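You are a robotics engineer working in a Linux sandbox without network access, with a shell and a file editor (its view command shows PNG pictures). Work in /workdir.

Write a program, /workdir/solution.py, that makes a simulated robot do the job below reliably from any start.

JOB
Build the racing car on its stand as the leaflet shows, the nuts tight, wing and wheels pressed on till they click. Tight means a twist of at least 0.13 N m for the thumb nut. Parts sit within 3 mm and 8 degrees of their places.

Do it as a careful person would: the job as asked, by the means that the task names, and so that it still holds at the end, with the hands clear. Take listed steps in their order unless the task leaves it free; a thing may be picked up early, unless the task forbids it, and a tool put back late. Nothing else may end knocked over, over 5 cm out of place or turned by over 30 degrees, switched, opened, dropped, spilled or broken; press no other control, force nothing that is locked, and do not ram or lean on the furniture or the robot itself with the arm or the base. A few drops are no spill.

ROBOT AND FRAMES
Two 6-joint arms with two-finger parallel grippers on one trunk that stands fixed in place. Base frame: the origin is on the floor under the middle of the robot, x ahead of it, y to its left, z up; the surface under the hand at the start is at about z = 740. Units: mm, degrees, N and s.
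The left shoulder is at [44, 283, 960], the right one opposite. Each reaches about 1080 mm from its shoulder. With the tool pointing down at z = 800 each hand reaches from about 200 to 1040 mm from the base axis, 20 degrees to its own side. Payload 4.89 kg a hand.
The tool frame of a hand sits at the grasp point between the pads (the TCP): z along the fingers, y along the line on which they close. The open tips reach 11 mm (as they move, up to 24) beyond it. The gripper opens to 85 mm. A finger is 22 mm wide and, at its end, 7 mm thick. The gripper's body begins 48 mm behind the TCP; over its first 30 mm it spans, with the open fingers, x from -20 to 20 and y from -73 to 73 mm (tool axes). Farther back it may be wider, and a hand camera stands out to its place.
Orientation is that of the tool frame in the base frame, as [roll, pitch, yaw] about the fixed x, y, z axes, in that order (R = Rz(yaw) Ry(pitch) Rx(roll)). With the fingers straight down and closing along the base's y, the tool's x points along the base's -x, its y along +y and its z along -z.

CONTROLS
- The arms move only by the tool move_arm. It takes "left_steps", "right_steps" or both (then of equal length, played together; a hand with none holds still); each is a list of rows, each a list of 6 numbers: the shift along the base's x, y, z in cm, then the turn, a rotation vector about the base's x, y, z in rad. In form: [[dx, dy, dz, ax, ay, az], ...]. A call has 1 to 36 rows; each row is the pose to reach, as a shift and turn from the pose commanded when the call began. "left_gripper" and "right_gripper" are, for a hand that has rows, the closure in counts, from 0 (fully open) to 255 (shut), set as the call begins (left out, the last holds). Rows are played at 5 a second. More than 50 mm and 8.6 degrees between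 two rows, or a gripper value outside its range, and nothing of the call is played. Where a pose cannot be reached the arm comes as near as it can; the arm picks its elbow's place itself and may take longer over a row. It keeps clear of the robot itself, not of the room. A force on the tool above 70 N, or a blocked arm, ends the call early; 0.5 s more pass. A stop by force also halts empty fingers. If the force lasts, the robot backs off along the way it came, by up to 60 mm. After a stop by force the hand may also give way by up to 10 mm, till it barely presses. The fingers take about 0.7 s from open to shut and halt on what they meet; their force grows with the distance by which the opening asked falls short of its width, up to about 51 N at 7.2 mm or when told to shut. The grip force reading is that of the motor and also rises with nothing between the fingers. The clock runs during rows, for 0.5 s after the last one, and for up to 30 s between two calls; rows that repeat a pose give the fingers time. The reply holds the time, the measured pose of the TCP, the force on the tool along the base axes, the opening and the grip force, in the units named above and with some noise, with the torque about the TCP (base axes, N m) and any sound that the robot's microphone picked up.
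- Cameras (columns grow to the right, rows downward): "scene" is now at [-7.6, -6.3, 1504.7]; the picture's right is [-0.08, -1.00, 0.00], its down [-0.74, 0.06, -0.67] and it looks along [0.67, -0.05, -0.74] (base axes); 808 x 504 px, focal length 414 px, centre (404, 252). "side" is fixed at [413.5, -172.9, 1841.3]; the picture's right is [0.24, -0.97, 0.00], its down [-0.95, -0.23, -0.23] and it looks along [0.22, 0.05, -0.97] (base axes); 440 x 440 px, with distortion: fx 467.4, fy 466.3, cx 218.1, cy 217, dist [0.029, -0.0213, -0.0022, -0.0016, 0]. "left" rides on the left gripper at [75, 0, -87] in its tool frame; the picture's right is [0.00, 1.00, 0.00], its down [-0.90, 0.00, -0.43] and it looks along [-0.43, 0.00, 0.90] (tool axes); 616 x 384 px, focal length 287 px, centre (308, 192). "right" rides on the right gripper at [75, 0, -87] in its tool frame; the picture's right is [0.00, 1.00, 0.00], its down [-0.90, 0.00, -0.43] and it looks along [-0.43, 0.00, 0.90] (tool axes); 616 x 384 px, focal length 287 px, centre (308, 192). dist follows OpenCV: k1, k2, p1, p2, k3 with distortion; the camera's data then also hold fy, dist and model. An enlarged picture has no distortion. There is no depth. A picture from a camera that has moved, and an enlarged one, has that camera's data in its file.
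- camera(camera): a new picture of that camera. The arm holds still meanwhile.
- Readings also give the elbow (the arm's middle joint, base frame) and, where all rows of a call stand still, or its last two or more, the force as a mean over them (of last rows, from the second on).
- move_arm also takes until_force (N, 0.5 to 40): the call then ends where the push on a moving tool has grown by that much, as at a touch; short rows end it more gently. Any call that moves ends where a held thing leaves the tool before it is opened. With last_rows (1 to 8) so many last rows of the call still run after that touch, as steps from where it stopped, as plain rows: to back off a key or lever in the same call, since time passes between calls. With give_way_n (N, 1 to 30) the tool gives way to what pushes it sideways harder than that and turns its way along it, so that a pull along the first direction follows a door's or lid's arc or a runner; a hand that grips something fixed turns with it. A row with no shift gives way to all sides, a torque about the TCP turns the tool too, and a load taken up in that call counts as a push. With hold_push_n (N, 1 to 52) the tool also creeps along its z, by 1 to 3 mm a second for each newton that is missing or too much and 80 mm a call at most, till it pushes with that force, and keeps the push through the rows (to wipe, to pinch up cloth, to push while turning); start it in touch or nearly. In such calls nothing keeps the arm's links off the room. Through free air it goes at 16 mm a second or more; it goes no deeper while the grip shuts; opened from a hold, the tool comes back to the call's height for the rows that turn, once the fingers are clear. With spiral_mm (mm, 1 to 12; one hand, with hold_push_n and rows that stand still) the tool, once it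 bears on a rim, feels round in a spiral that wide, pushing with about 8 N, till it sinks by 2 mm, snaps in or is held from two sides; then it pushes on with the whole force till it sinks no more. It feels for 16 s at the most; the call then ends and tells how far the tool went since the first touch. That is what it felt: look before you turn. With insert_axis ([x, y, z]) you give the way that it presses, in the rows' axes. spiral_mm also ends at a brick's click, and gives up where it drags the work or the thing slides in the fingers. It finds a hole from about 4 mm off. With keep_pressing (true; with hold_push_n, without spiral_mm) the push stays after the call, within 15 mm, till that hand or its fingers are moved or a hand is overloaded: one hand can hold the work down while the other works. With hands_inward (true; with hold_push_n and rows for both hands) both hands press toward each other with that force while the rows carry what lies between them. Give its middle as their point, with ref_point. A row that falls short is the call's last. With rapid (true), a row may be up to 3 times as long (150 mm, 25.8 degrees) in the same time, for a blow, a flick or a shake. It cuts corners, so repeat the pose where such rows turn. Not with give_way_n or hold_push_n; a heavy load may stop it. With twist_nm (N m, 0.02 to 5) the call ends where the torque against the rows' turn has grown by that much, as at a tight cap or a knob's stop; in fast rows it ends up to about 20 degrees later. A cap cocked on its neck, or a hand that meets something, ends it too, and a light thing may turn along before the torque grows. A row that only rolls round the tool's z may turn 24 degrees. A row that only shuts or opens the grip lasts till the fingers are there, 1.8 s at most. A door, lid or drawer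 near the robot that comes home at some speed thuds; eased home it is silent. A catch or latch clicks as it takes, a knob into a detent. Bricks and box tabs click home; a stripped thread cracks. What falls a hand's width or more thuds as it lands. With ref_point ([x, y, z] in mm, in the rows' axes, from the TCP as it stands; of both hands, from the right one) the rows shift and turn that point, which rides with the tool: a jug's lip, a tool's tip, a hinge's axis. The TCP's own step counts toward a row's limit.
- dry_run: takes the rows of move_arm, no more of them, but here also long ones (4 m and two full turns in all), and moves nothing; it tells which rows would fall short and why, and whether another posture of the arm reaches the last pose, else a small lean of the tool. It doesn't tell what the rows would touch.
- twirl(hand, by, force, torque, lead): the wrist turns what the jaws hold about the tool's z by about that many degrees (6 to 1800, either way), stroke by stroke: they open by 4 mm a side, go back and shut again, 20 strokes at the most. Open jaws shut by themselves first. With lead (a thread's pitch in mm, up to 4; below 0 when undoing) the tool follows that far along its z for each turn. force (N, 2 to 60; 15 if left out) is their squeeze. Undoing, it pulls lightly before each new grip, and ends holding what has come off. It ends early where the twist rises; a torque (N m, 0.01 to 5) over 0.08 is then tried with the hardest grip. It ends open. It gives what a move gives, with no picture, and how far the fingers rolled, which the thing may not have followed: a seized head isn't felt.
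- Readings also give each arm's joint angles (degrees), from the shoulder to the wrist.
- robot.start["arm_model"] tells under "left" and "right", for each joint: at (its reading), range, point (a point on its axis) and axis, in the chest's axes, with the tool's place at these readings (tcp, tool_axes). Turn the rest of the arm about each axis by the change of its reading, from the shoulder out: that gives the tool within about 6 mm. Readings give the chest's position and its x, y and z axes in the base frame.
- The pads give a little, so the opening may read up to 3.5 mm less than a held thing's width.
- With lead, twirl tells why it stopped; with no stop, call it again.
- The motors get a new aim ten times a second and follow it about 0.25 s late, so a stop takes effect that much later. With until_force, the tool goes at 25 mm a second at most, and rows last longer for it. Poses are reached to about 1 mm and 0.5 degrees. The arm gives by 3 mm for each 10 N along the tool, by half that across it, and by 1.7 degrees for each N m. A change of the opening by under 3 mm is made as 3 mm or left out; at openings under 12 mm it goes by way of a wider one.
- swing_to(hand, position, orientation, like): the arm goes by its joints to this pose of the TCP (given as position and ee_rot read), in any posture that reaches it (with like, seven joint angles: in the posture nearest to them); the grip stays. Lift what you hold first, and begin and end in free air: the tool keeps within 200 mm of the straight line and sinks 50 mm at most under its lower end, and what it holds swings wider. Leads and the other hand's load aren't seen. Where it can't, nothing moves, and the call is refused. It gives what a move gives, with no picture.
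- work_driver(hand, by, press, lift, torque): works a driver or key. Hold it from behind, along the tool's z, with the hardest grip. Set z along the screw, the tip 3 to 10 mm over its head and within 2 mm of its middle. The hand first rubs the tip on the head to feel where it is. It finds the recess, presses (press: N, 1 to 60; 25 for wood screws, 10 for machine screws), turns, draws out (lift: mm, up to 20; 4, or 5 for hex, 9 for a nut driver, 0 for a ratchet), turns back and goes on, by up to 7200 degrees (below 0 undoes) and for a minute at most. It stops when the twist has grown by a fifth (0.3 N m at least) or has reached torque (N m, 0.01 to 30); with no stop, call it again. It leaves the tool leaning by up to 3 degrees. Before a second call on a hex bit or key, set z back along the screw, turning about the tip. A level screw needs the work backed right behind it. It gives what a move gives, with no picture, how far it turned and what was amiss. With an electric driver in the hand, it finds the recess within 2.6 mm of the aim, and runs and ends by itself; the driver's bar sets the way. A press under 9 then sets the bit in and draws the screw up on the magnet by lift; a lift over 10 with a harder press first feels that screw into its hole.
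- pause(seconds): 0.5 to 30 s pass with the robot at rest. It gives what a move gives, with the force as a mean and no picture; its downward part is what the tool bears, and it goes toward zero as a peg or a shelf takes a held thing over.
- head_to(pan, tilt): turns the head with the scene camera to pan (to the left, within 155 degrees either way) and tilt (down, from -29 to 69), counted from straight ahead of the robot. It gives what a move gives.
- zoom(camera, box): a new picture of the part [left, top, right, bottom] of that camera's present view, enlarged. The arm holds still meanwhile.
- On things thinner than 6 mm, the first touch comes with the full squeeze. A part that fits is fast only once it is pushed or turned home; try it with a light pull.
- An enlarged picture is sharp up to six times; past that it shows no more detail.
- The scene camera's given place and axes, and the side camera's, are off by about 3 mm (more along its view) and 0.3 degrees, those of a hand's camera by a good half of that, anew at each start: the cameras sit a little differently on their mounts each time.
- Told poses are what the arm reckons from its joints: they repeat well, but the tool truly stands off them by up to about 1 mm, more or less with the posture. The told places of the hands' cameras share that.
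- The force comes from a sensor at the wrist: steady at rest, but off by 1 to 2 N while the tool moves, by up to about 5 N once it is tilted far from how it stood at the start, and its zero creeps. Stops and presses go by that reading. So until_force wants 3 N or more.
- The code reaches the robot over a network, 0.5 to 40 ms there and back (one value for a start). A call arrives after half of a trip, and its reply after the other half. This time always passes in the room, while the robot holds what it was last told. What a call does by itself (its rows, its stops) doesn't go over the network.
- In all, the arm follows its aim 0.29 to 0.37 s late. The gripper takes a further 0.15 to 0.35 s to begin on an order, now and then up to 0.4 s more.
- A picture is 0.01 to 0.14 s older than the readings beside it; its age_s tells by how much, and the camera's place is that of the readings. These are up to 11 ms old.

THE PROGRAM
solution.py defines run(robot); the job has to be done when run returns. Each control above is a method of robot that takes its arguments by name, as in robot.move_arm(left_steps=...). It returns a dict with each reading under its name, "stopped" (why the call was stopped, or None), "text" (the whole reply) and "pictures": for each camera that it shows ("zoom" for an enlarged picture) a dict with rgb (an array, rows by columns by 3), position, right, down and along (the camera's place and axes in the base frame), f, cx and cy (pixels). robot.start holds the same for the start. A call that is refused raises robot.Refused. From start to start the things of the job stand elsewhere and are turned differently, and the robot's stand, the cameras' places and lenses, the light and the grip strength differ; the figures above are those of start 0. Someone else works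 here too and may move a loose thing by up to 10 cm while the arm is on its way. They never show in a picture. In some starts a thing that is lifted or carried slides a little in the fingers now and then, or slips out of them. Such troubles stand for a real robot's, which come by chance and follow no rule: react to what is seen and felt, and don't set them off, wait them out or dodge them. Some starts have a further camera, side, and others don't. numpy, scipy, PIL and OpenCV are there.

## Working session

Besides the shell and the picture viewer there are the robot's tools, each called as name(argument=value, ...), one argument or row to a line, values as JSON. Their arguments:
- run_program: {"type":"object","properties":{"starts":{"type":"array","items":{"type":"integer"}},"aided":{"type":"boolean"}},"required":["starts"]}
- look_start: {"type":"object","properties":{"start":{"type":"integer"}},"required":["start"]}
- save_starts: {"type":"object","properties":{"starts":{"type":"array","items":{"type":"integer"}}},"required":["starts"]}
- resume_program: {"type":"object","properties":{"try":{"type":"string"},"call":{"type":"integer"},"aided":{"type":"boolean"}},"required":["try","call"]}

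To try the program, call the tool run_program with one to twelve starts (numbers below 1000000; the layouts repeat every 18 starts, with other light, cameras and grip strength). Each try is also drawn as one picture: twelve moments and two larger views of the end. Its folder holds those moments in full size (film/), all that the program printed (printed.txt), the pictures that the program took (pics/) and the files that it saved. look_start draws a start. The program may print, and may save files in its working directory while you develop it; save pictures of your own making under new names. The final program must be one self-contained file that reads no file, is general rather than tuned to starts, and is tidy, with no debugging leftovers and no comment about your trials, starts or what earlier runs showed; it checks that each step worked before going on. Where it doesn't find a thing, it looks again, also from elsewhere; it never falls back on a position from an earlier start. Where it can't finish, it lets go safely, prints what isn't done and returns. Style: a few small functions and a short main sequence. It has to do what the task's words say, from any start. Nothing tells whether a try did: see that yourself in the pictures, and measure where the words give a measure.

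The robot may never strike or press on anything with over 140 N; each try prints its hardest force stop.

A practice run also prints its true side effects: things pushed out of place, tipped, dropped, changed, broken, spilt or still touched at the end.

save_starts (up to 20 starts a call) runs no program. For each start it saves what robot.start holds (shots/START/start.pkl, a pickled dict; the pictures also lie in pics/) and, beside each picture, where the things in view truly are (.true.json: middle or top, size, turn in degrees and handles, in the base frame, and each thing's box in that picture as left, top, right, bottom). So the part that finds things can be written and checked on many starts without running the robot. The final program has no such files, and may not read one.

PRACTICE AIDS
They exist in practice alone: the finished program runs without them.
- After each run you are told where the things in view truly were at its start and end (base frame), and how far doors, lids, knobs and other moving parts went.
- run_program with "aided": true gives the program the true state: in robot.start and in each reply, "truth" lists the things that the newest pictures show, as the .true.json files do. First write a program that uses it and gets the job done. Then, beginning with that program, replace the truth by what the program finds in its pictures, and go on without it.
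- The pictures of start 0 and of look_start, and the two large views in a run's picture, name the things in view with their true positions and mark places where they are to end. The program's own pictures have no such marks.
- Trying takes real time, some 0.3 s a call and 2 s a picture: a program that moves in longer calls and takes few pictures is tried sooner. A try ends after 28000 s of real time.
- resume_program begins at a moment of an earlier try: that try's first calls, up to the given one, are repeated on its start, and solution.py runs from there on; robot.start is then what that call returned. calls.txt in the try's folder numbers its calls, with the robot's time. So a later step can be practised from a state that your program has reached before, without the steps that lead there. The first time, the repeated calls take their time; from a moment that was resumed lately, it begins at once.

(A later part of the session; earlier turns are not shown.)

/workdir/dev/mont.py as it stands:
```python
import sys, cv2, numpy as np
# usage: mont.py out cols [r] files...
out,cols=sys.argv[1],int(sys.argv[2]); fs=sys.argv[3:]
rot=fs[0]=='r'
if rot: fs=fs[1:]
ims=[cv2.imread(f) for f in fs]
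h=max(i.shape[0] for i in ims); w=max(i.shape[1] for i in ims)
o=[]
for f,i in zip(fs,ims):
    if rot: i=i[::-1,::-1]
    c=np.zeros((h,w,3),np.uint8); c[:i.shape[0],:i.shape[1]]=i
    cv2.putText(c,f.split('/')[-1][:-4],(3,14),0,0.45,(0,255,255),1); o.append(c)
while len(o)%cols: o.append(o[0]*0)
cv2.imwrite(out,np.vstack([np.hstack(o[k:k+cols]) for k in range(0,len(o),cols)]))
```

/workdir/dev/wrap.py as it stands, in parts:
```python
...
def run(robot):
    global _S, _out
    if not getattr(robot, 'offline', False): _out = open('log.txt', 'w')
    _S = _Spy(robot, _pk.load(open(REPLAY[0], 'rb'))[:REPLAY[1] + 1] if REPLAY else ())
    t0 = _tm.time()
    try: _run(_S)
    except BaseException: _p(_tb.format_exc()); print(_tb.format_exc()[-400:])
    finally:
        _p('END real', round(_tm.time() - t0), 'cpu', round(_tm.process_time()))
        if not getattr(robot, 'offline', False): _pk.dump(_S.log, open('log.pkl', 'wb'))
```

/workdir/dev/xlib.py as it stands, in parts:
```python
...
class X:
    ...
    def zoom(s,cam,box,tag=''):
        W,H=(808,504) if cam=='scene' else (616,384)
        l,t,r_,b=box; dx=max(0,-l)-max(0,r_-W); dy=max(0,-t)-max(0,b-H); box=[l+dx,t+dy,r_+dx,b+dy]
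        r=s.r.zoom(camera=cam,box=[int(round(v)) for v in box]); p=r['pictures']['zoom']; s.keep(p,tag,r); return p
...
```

View /tmp/a.png

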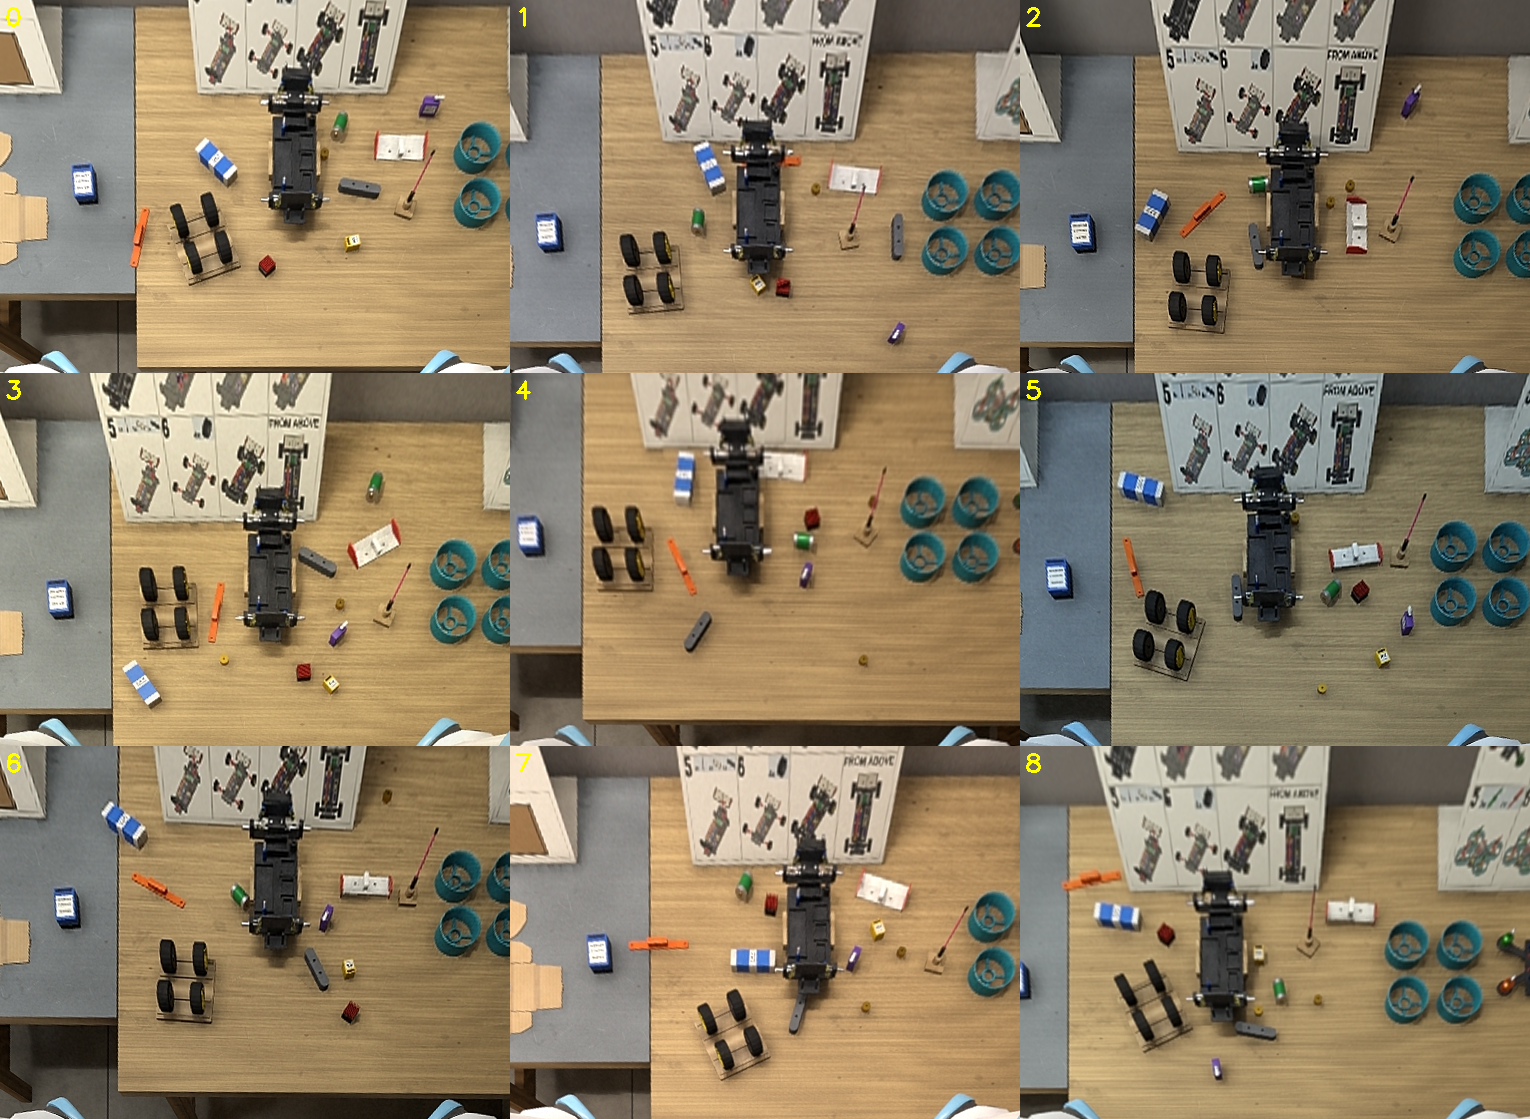

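```bash
cd /workdir && sed -i "s/getattr(robot, 'offline', False)/type(robot).__name__ == 'Off'/" dev/wrap.py && ls runs/012_start3/ && ls runs/012_start3/pics | grep png | sed -n 1,30p | tr '\n' ' ' && python3 - <<'E'
import glob,subprocess
f=sorted(glob.glob('/workdir/runs/012_start3/pics/*zoom.png'))
subprocess.run(['python3','/workdir/dev/mont.py','/tmp/a.png','2',f[10],f[12],f[23],f[29]])
E
```

```text
calls.txt
film
film.png
pics
printed.txt
solution.py
000_left.png 000_right.png 000_scene.png 000_side.png 004_scene.png 008_left.png 011_zoom.png 015_zoom.png 018_zoom.png 021_left.png 026_right.png 029_zoom.png 033_zoom.png 036_zoom.png 039_right.png 041_zoom.png 042_zoom.png 043_zoom.png 044_zoom.png 048_zoom.png 051_zoom.png 055_zoom.png 058_zoom.png 062_zoom.png 065_zoom.png 069_zoom.png 072_zoom.png 077_zoom.png 081_zoom.png 084_zoom.png 
```

View /tmp/a.png

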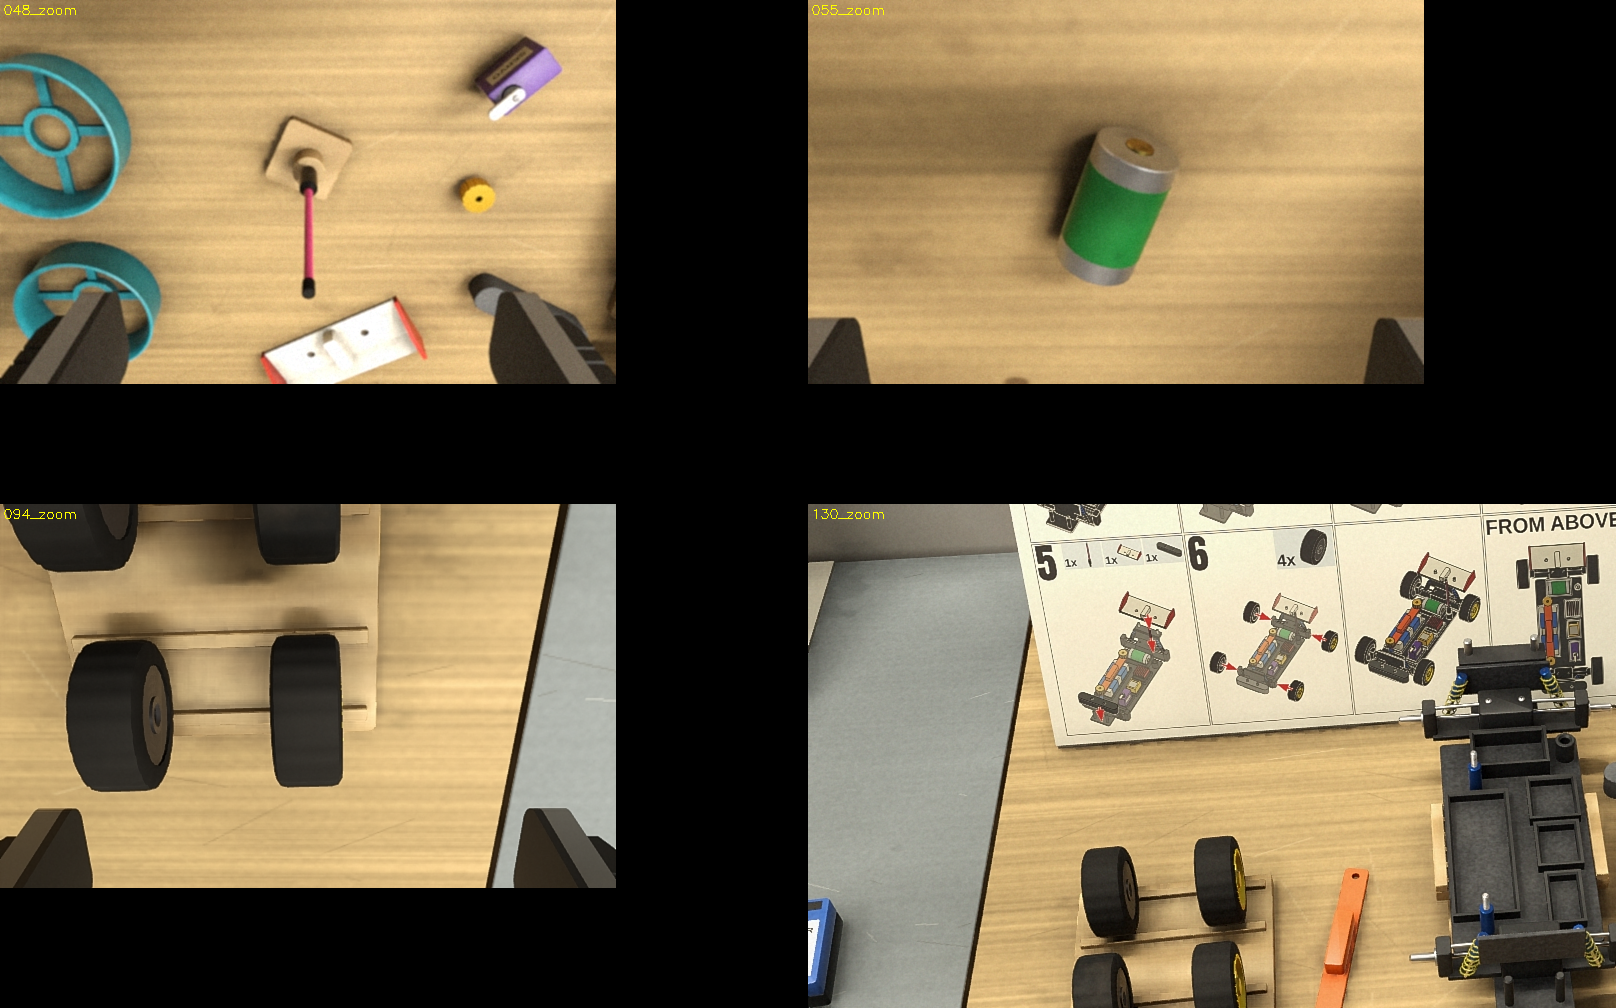

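```bash
cd /workdir && wc -l src/* dev/* && cat src/a_geometry.py src/b_models.py
```

```text
   169 src/a_geometry.py
   105 src/b_models.py
   268 src/c_vision.py
   142 src/d_motion.py
    93 src/e_parts.py
   205 src/f_bench.py
   165 src/g_finding.py
   273 src/h_steps.py
    31 dev/ba.py
     6 dev/build.py
    89 dev/cal.pkl
    94 dev/cal2.pkl
    82 dev/dimfit.py
    52 dev/e1.py
    35 dev/e2.py
    37 dev/fit_chassis.py
    46 dev/fit_parts.py
    31 dev/lib.py
    14 dev/mont.py
    25 dev/replay.py
     8 dev/t1.py
    29 dev/t2.py
     6 dev/t3.py
    21 dev/t_cal.py
    15 dev/t_chassis.py
    19 dev/t_det.py
     9 dev/t_det2.py
    25 dev/t_fing.py
    11 dev/t_lay.py
    30 dev/t_plan.py
    87 dev/wrap.py
    43 dev/xlib.py
  2265 total
"""Builds the racing car on its stand, step by step as its leaflet shows.

Poses are 4x4 matrices; units are mm, degrees and N. Every thing is modelled as a few convex solids. The same
models serve to find things by colour, to measure their poses by their edges, and to keep the hands clear of them.
"""
from dataclasses import dataclass
from functools import cache, cached_property
from itertools import chain, islice, product

import cv2
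import numpy as np
from scipy.spatial.transform import Rotation


# ---------------------------------------------------------------- poses and solids

def shift(x=0.0, y=0.0, z=0.0):
    pose = np.eye(4)
    pose[:3, 3] = x, y, z
    return pose


def turn(axes, angles):
    pose = np.eye(4)
    pose[:3, :3] = Rotation.from_euler(axes, angles, degrees=True).as_matrix()
    return pose


def nudge(step):
    """The pose of a shift and a rotation vector (rad)."""
    pose = shift(*step[:3])
    pose[:3, :3] = Rotation.from_rotvec(step[3:]).as_matrix()
    return pose


def inverse(pose):
    return np.linalg.inv(pose)


def apply(pose, points):
    return np.asarray(points, float) @ pose[:3, :3].T + pose[:3, 3]


def heading(pose):
    return np.degrees(np.arctan2(pose[1, 0], pose[0, 0]))


def gap(a, b):
    """The shift and the rotation vector that lead from pose a to pose b."""
    return b[:3, 3] - a[:3, 3], Rotation.from_matrix(b[:3, :3] @ a[:3, :3].T).as_rotvec()


def apart(a, b):
    """The distance and the angle between two poses."""
    move, spin = gap(a, b)
    return np.linalg.norm(move), np.degrees(np.linalg.norm(spin))


def unit(vectors):
    return vectors / np.maximum(np.linalg.norm(vectors, axis=-1, keepdims=True), 1e-9)


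class Solid:
    """A convex outline swept along an axis. With low == high it is a mark on a face that looks along `facing`."""

    def __init__(self, outline, low, high, axis="z", colour=None, edges=True, facing=1):
        outline = np.array(outline, float)
        self.outline = outline[cv2.convexHull(outline.astype(np.float32), returnPoints=False).ravel()]
        self.low, self.high = sorted((low, high))
        self.roll, self.colour, self.edges, self.facing = ("xyz".index(axis) + 1) % 3, colour, edges, facing
        sides = np.roll(self.outline, -1, 0) - self.outline
        self.lengths = np.linalg.norm(sides, axis=1)
        self.along = self.place(unit(sides), 0)
        self.outward = self.place(unit(sides[:, ::-1] * [1, -1]), 0)
        self.up = self.place(np.zeros((1, 2)), 1)[0]
        self.corners = np.vstack([self.place(self.outline, self.low), self.place(self.outline, self.high)])

    def place(self, flat, height):
        return np.roll(np.c_[flat, np.broadcast_to(height, len(flat))], self.roll, axis=1)

    def planes(self):
        normals = np.vstack([self.outward, self.up, -self.up])
        return np.c_[normals, (normals @ self.corners.T).max(1)]

    def edge_samples(self, spacing):
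        """Rows of a point, the edge's direction, the normals of both faces, and whether the edge is sharp."""
        rows, flat = [], self.low == self.high
        ends = np.cumsum(self.lengths)
        count = max(int(ends[-1] / spacing), 12)
        for run in (np.arange(count) + 0.5) * ends[-1] / count:
            i = np.searchsorted(ends, run)
            foot = self.corners[i] + self.along[i] * (run - ends[i] + self.lengths[i])
            if flat:
                rows.append([*foot, *self.along[i], *self.up * self.facing, *self.up * self.facing, 1])
            else:
                rows.append([*foot, *self.along[i], *self.outward[i], *-self.up, 1])
                rows.append([*foot + self.up * (self.high - self.low), *self.along[i], *self.outward[i], *self.up, 1])
        for i, rise in product(range(len(ends)), np.arange(spacing / 2, self.high - self.low, spacing)):
            a, b = self.outward[i - 1], self.outward[i]
            rows.append([*self.corners[i] + self.up * rise, *self.up, *a, *b, a @ b < 0.75])
        return rows


def rounded(u0, u1, v0, v1, radius, steps=4):
    arc = np.linspace(0, np.pi / 2, steps + 1)
    middles = ((u1 - radius, v1 - radius), (u0 + radius, v1 - radius), (u0 + radius, v0 + radius),
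               (u1 - radius, v0 + radius))
    points = [(u + radius * np.cos(a + k * np.pi / 2), v + radius * np.sin(a + k * np.pi / 2))
              for k, (u, v) in enumerate(middles) for a in arc]
    return np.unique(np.round(points, 3), axis=0)


def box(x0, x1, y0, y1, z0, z1, colour=None, radius=0.0, **options):
    return Solid(rounded(*sorted((x0, x1)), *sorted((y0, y1)), radius), z0, z1, "z", colour, **options)


def rod(axis, u, v, radius, low, high, colour=None, **options):
    """A cylinder; u and v are the two coordinates that follow its axis in the order x, y, z."""
    outline = rounded(u - radius, u + radius, v - radius, v + radius, radius, 4 if radius < 6 else 7)
    return Solid(outline, low, high, axis, colour, **options)


class Model:
    """The shape of a thing in its own frame."""

    def __init__(self, *solids, spacing=1.5):
        self.solids, self.spacing = solids, spacing
        self.bodies = [s for s in solids if s.high > s.low]
        planes = [s.planes() for s in self.bodies]
        self.planes = np.vstack(planes).astype(np.float32)
        self.first = np.cumsum([0] + [len(p) for p in planes[:-1]])
        self.corners = np.vstack([s.corners for s in self.bodies])
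        self.low, self.high = self.corners.min(0), self.corners.max(0)
        self.middle, self.reach = (self.low + self.high) / 2, np.linalg.norm(self.high - self.low) / 2

    @cached_property
    def edges(self):
        return np.array([row for s in self.solids if s.edges for row in s.edge_samples(self.spacing)])

    @cached_property
    def points(self):
        return np.vstack([self.corners[::2], [row[:3] for s in self.bodies for row in s.edge_samples(7)]])

    def distance(self, points):
        """How far points lie outside the model at least; below zero inside."""
        heights = points.astype(np.float32) @ self.planes[:, :3].T - self.planes[:, 3]
        return np.maximum.reduceat(heights, self.first, axis=1).min(1)

    def hides(self, eye, points):
        """Which points lie behind the model as seen from the eye."""
        rays = (points - eye).astype(np.float32)
        slope = rays @ self.planes[:, :3].T + np.float32(1e-6)
        cross = (self.planes[:, 3] - 0.05 - self.planes[:, :3] @ eye).astype(np.float32) / slope
        enter = np.maximum.reduceat(np.where(slope < 0, cross, 0), self.first, axis=1)
        leave = np.minimum.reduceat(np.where(slope > 0, cross, 1), self.first, axis=1)
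        return ((np.minimum(leave, 1) - enter) * np.linalg.norm(rays, axis=1)[:, None] > 0.3).any(1)


def collide(one, pose_one, other, pose_other, margin):
    """Whether two models come nearer to each other than the margin."""
    if np.linalg.norm(apply(pose_one, one.middle) - apply(pose_other, other.middle)) > one.reach + other.reach + margin:
        return False
    relative = inverse(pose_other) @ pose_one
    for source, target, pose in ((one, other, relative), (other, one, inverse(relative))):
        points = apply(pose, source.points)
        points = points[((points > target.low - margin) & (points < target.high + margin)).all(1)]
        if len(points) and target.distance(points).min() < margin:
            return True
    return False


# ---------------------------------------------------------------- the kit

BOTH = (-1, 1)


def pocket(x, y, half_x, half_y, top):
    """A walled recess on the deck for a part of this half length and half width."""
    a, b = half_x + 0.45, half_y + 0.45
    rims = [box(x - a - w, x + a + w, y - b - w, y + b + w, z, z) for w, z in
            ((3.1, top), (3.1, 43), (0, 43), (0, top - 1.15))]
    ends = [box(x + s * (a + 0.1), x + s * (a + 3), y - b - 3, y + b + 3, 43, top - 1.15, edges=False) for s in BOTH]
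    sides = [box(x - a, x + a, y + s * (b + 0.1), y + s * (b + 3), 43, top - 1.15, edges=False) for s in BOTH]
    return rims + ends + sides


def axle_unit(s):
    """Gearbox, shock tower, hubs and axles at the front (-1) or the rear (1)."""
    solids = [box(s * 88.3, s * 111.4, -17.6, 17.6, 43, 67.4, "dark", 2),
              box(s * 91.1, s * 108.8, -49.8, 49.8, 43, 47.1, "dark", 1),
              box(s * 111.8, s * 114.3, -30.8, 30.8, 63.5, 87.4, "dark"),
              box(s * 97, s * 103, -47, 47, 53, 65, edges=False)]
    for t in BOTH:
        solids += [box(s * 93, s * 106.9, t * 46.5, t * 55.4, 44.1, 66.6, "dark", 2),
                   rod("y", 55.9, s * 100, 3, t * 55.4, t * 70.5), rod("z", s * 100.1, t * 11, 1.65, 67.7, 67.7)]
    return solids


# The chassis's frame lies on the table under the middle of the stand, with x towards the car's rear.
STUDS = ((-73, 24), (45, 24))
CHASSIS = Model(
    box(-87.8, 87.8, -45.6, 45.6, 40, 43, "dark", 3), box(-136.7, -87.8, -22.8, 22.8, 40, 43, "dark", 2),
    box(87.8, 114, -22.8, 22.8, 40, 43, edges=False), box(114.2, 129.8, -29, 29, 86.5, 89.8, "dark", 1),
    *pocket(-14, 24, 48, 17, 49.8), *pocket(-56, -25, 17, 8, 49.8), *pocket(-12, -25, 15, 11, 49.8),
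    *pocket(28, -25, 15, 13, 49.8), *pocket(70, 0, 13, 22, 55.8), *axle_unit(-1), *axle_unit(1),
    rod("z", 69, -37, 6.45, 43, 58.6), *[rod("z", x, y, 4.1, 43, 64.9) for x, y in STUDS],
    *[rod("z", x, y, 1.95, 64.9, 76) for x, y in STUDS], *[rod("z", 124, s * 22, 2.75, 89.8, 100) for s in BOTH],
    *[rod("z", -128, s * 15, 2.75, 43, 66) for s in BOTH], spacing=2.5)
STAND = Model(box(-60.4, 60.4, -48, 48, 0, 8), box(-47, 47, -36, 36, 8, 40), box(-35, 35, -54.5, 54.5, 28, 42.5))
LEAFLET = Model(Solid([(0, 180), (265, 325), (265, 327), (0, 374)], -210, 210, "y", "white"), spacing=8)
RACK = Model(box(-38, 38, -24, 42, -36, -22))
BLOCK = Model(rod("z", 0, 0, 27, -8, 2), rod("z", 0, 0, 9, 2, 14))

# A part's frame has the chassis's axes once the part is in place.
CONTROLLER = Model(box(-14.95, 14.95, -12.9, 12.9, 0, 14, "dark", 1.5),
                   *[box(-13.65, 13.65, k * 3.84 - 0.9, k * 3.84 + 0.9, 14, 22.75, "red") for k in range(-3, 4)])
RECEIVER = Model(box(-14.85, 14.85, -10.85, 10.85, 0, 18.45, "yellow", 1.5),
                 box(8.5, 13.6, -8.55, 8.55, 18.75, 18.75, "dark"), box(-12, 5.1, -8.55, 8.55, 18.5, 18.5, "white"))
SERVO = Model(box(-16.95, 16.95, -7.9, 7.9, 0, 27.5, "purple", 1.5), rod("z", -8, 0, 5.3, 27.5, 31, "dark"),
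              box(-22.9, -2.9, -3.1, 3.1, 31, 33.3, "white", 2.8))
MOTOR = Model(rod("y", 13, 0, 12.9, -20.65, 20.65, "metal"), rod("y", 13, 0, 13.05, -13.8, 13.8, "green"),
              rod("y", 13, 0, 4.2, -22, 22))
BATTERY = Model(box(-47.8, 47.8, -16.85, 16.85, 0, 21.9, "white", 2),
                *[box(s * 7.4, s * 36.6, -16.95, 16.95, 1.5, 22, "blue") for s in BOTH])
STRAP = Model(box(-66, 66, -8, 8, 0, 3.2, "orange", 3), box(-21.8, 21.8, -5.8, 5.8, 3.2, 14.5, "orange", 1.5),
              *[rod("z", s * 59, 0, 2.55, 3.2, 3.2) for s in BOTH])
NUT = Model(rod("z", 0, 0, 9.45, 2.9, 12.9, "yellow"), rod("z", 0, 0, 6, 0, 2.9, edges=False),
            rod("z", 0, 0, 2.2, 12.95, 12.95, "dark"), spacing=1.0)
AERIAL = Model(rod("z", 0, 0, 3, 0, 16), rod("z", 0, 0, 4.9, 16, 34, "dark"),
               rod("z", 0, 0, 1.9, 34, 112, "pink"), rod("z", 0, 0, 2.5, 112, 120, "dark"))
WING = Model(box(-17, 15, -52, 52, 0, 4, "white"), box(-14.8, 14.7, -4.85, 4.85, 4, 16, "white", 1),
             Solid([(0, 15), (4, 15), (12, 27.6), (9, 27.6)], -52, 52, "y", "white"),
             *[Solid([(0, -17), (7.2, -17), (20.1, 6.1), (20.1, 29), (0, 29)], s * 52, s * 55, "y", "red")
               for s in BOTH], *[rod("z", 0, s * 22, 3.1, 4, 4) for s in BOTH])
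BUMPER = Model(box(-10, 10, -46, 46, 0, 16.35, "grey", 9), *[rod("z", 0, s * 15, 3.2, 16.4, 16.4) for s in BOTH])
WHEEL = Model(rod("y", 0, 0, 27.7, -10.3, 10.3, "dark"), rod("y", 0, 0, 25.9, -11.9, 11.9, "dark"),
              rod("y", 0, 0, 18.9, -11.95, -11.95, "yellow", facing=-1), rod("y", 0, 0, 18.9, 11.95, 11.95, "dark"))


# ---------------------------------------------------------------- the gripper

WIDEST = 85.2
CAMERA = shift(75, 0, -87) @ turn("zy", (90, -25.5))
# The camera's case, the plug and the wrist, with room to spare.
BULK = Model(box(40, 102, -24, 24, -125, -76), box(-58, -30, -21, 21, -127, -77), rod("z", 0, 0, 44, -305, -96))


def tip(opening):
    """How far the finger tips reach beyond the tool's origin."""
    return np.sqrt(57.5 ** 2 - (opening / 2 - 5.5) ** 2) - 33


@cache
def gripper(opening):
    inner, end, shut = opening / 2, tip(opening), 1 - opening / WIDEST
    knuckle = (70 - 8 * shut ** 2, -92 + 25 * shut)
    solids = [Solid([(-20, -48), (20, -48), (43, -80), (43, -100), (-43, -100), (-43, -80)], -20, 20, "x"),
              rod("z", 0, 0, 38, -205, -98), box(-54, -30, -17, 17, -123, -81), box(30, 70, -6, 6, -127, -100)]
    for s in BOTH:
        links = [(inner, end - 38), (inner + 13, end - 37), (inner + 31, end - 44), (knuckle[0] + 1, knuckle[1] + 4),
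                 (knuckle[0] - 5, knuckle[1] - 5), (14, -86), (8, -80)]
        solids += [box(-11, 11, s * inner, s * (inner + 7.5), end - 37.5, end),
                   box(-7.5, 7.5, s * (inner + 7), s * (inner + 13.5), end - 40, end - 6),
                   Solid([(s * y, z) for y, z in links], -17, 17, "x")]
    return Model(*solids)


def pads(opening):
    """The edges of both finger tips that the hand's camera sees."""
    inner, end = opening / 2, tip(opening)
    face = [(end - 37.5, -11), (end - 37.5, 11), *rounded(end - 20, end, -11, 11, 3.6)]
    return Model(*[Solid(face, s * inner, s * (inner + 1.45), "y") for s in BOTH],
                 *[Solid(rounded(*sorted((s * (inner + 1.45), s * (inner + 6.65))), end - 37.45, end - 3.6, 0), 11, 11, "x")
                   for s in BOTH], spacing=0.7)
```

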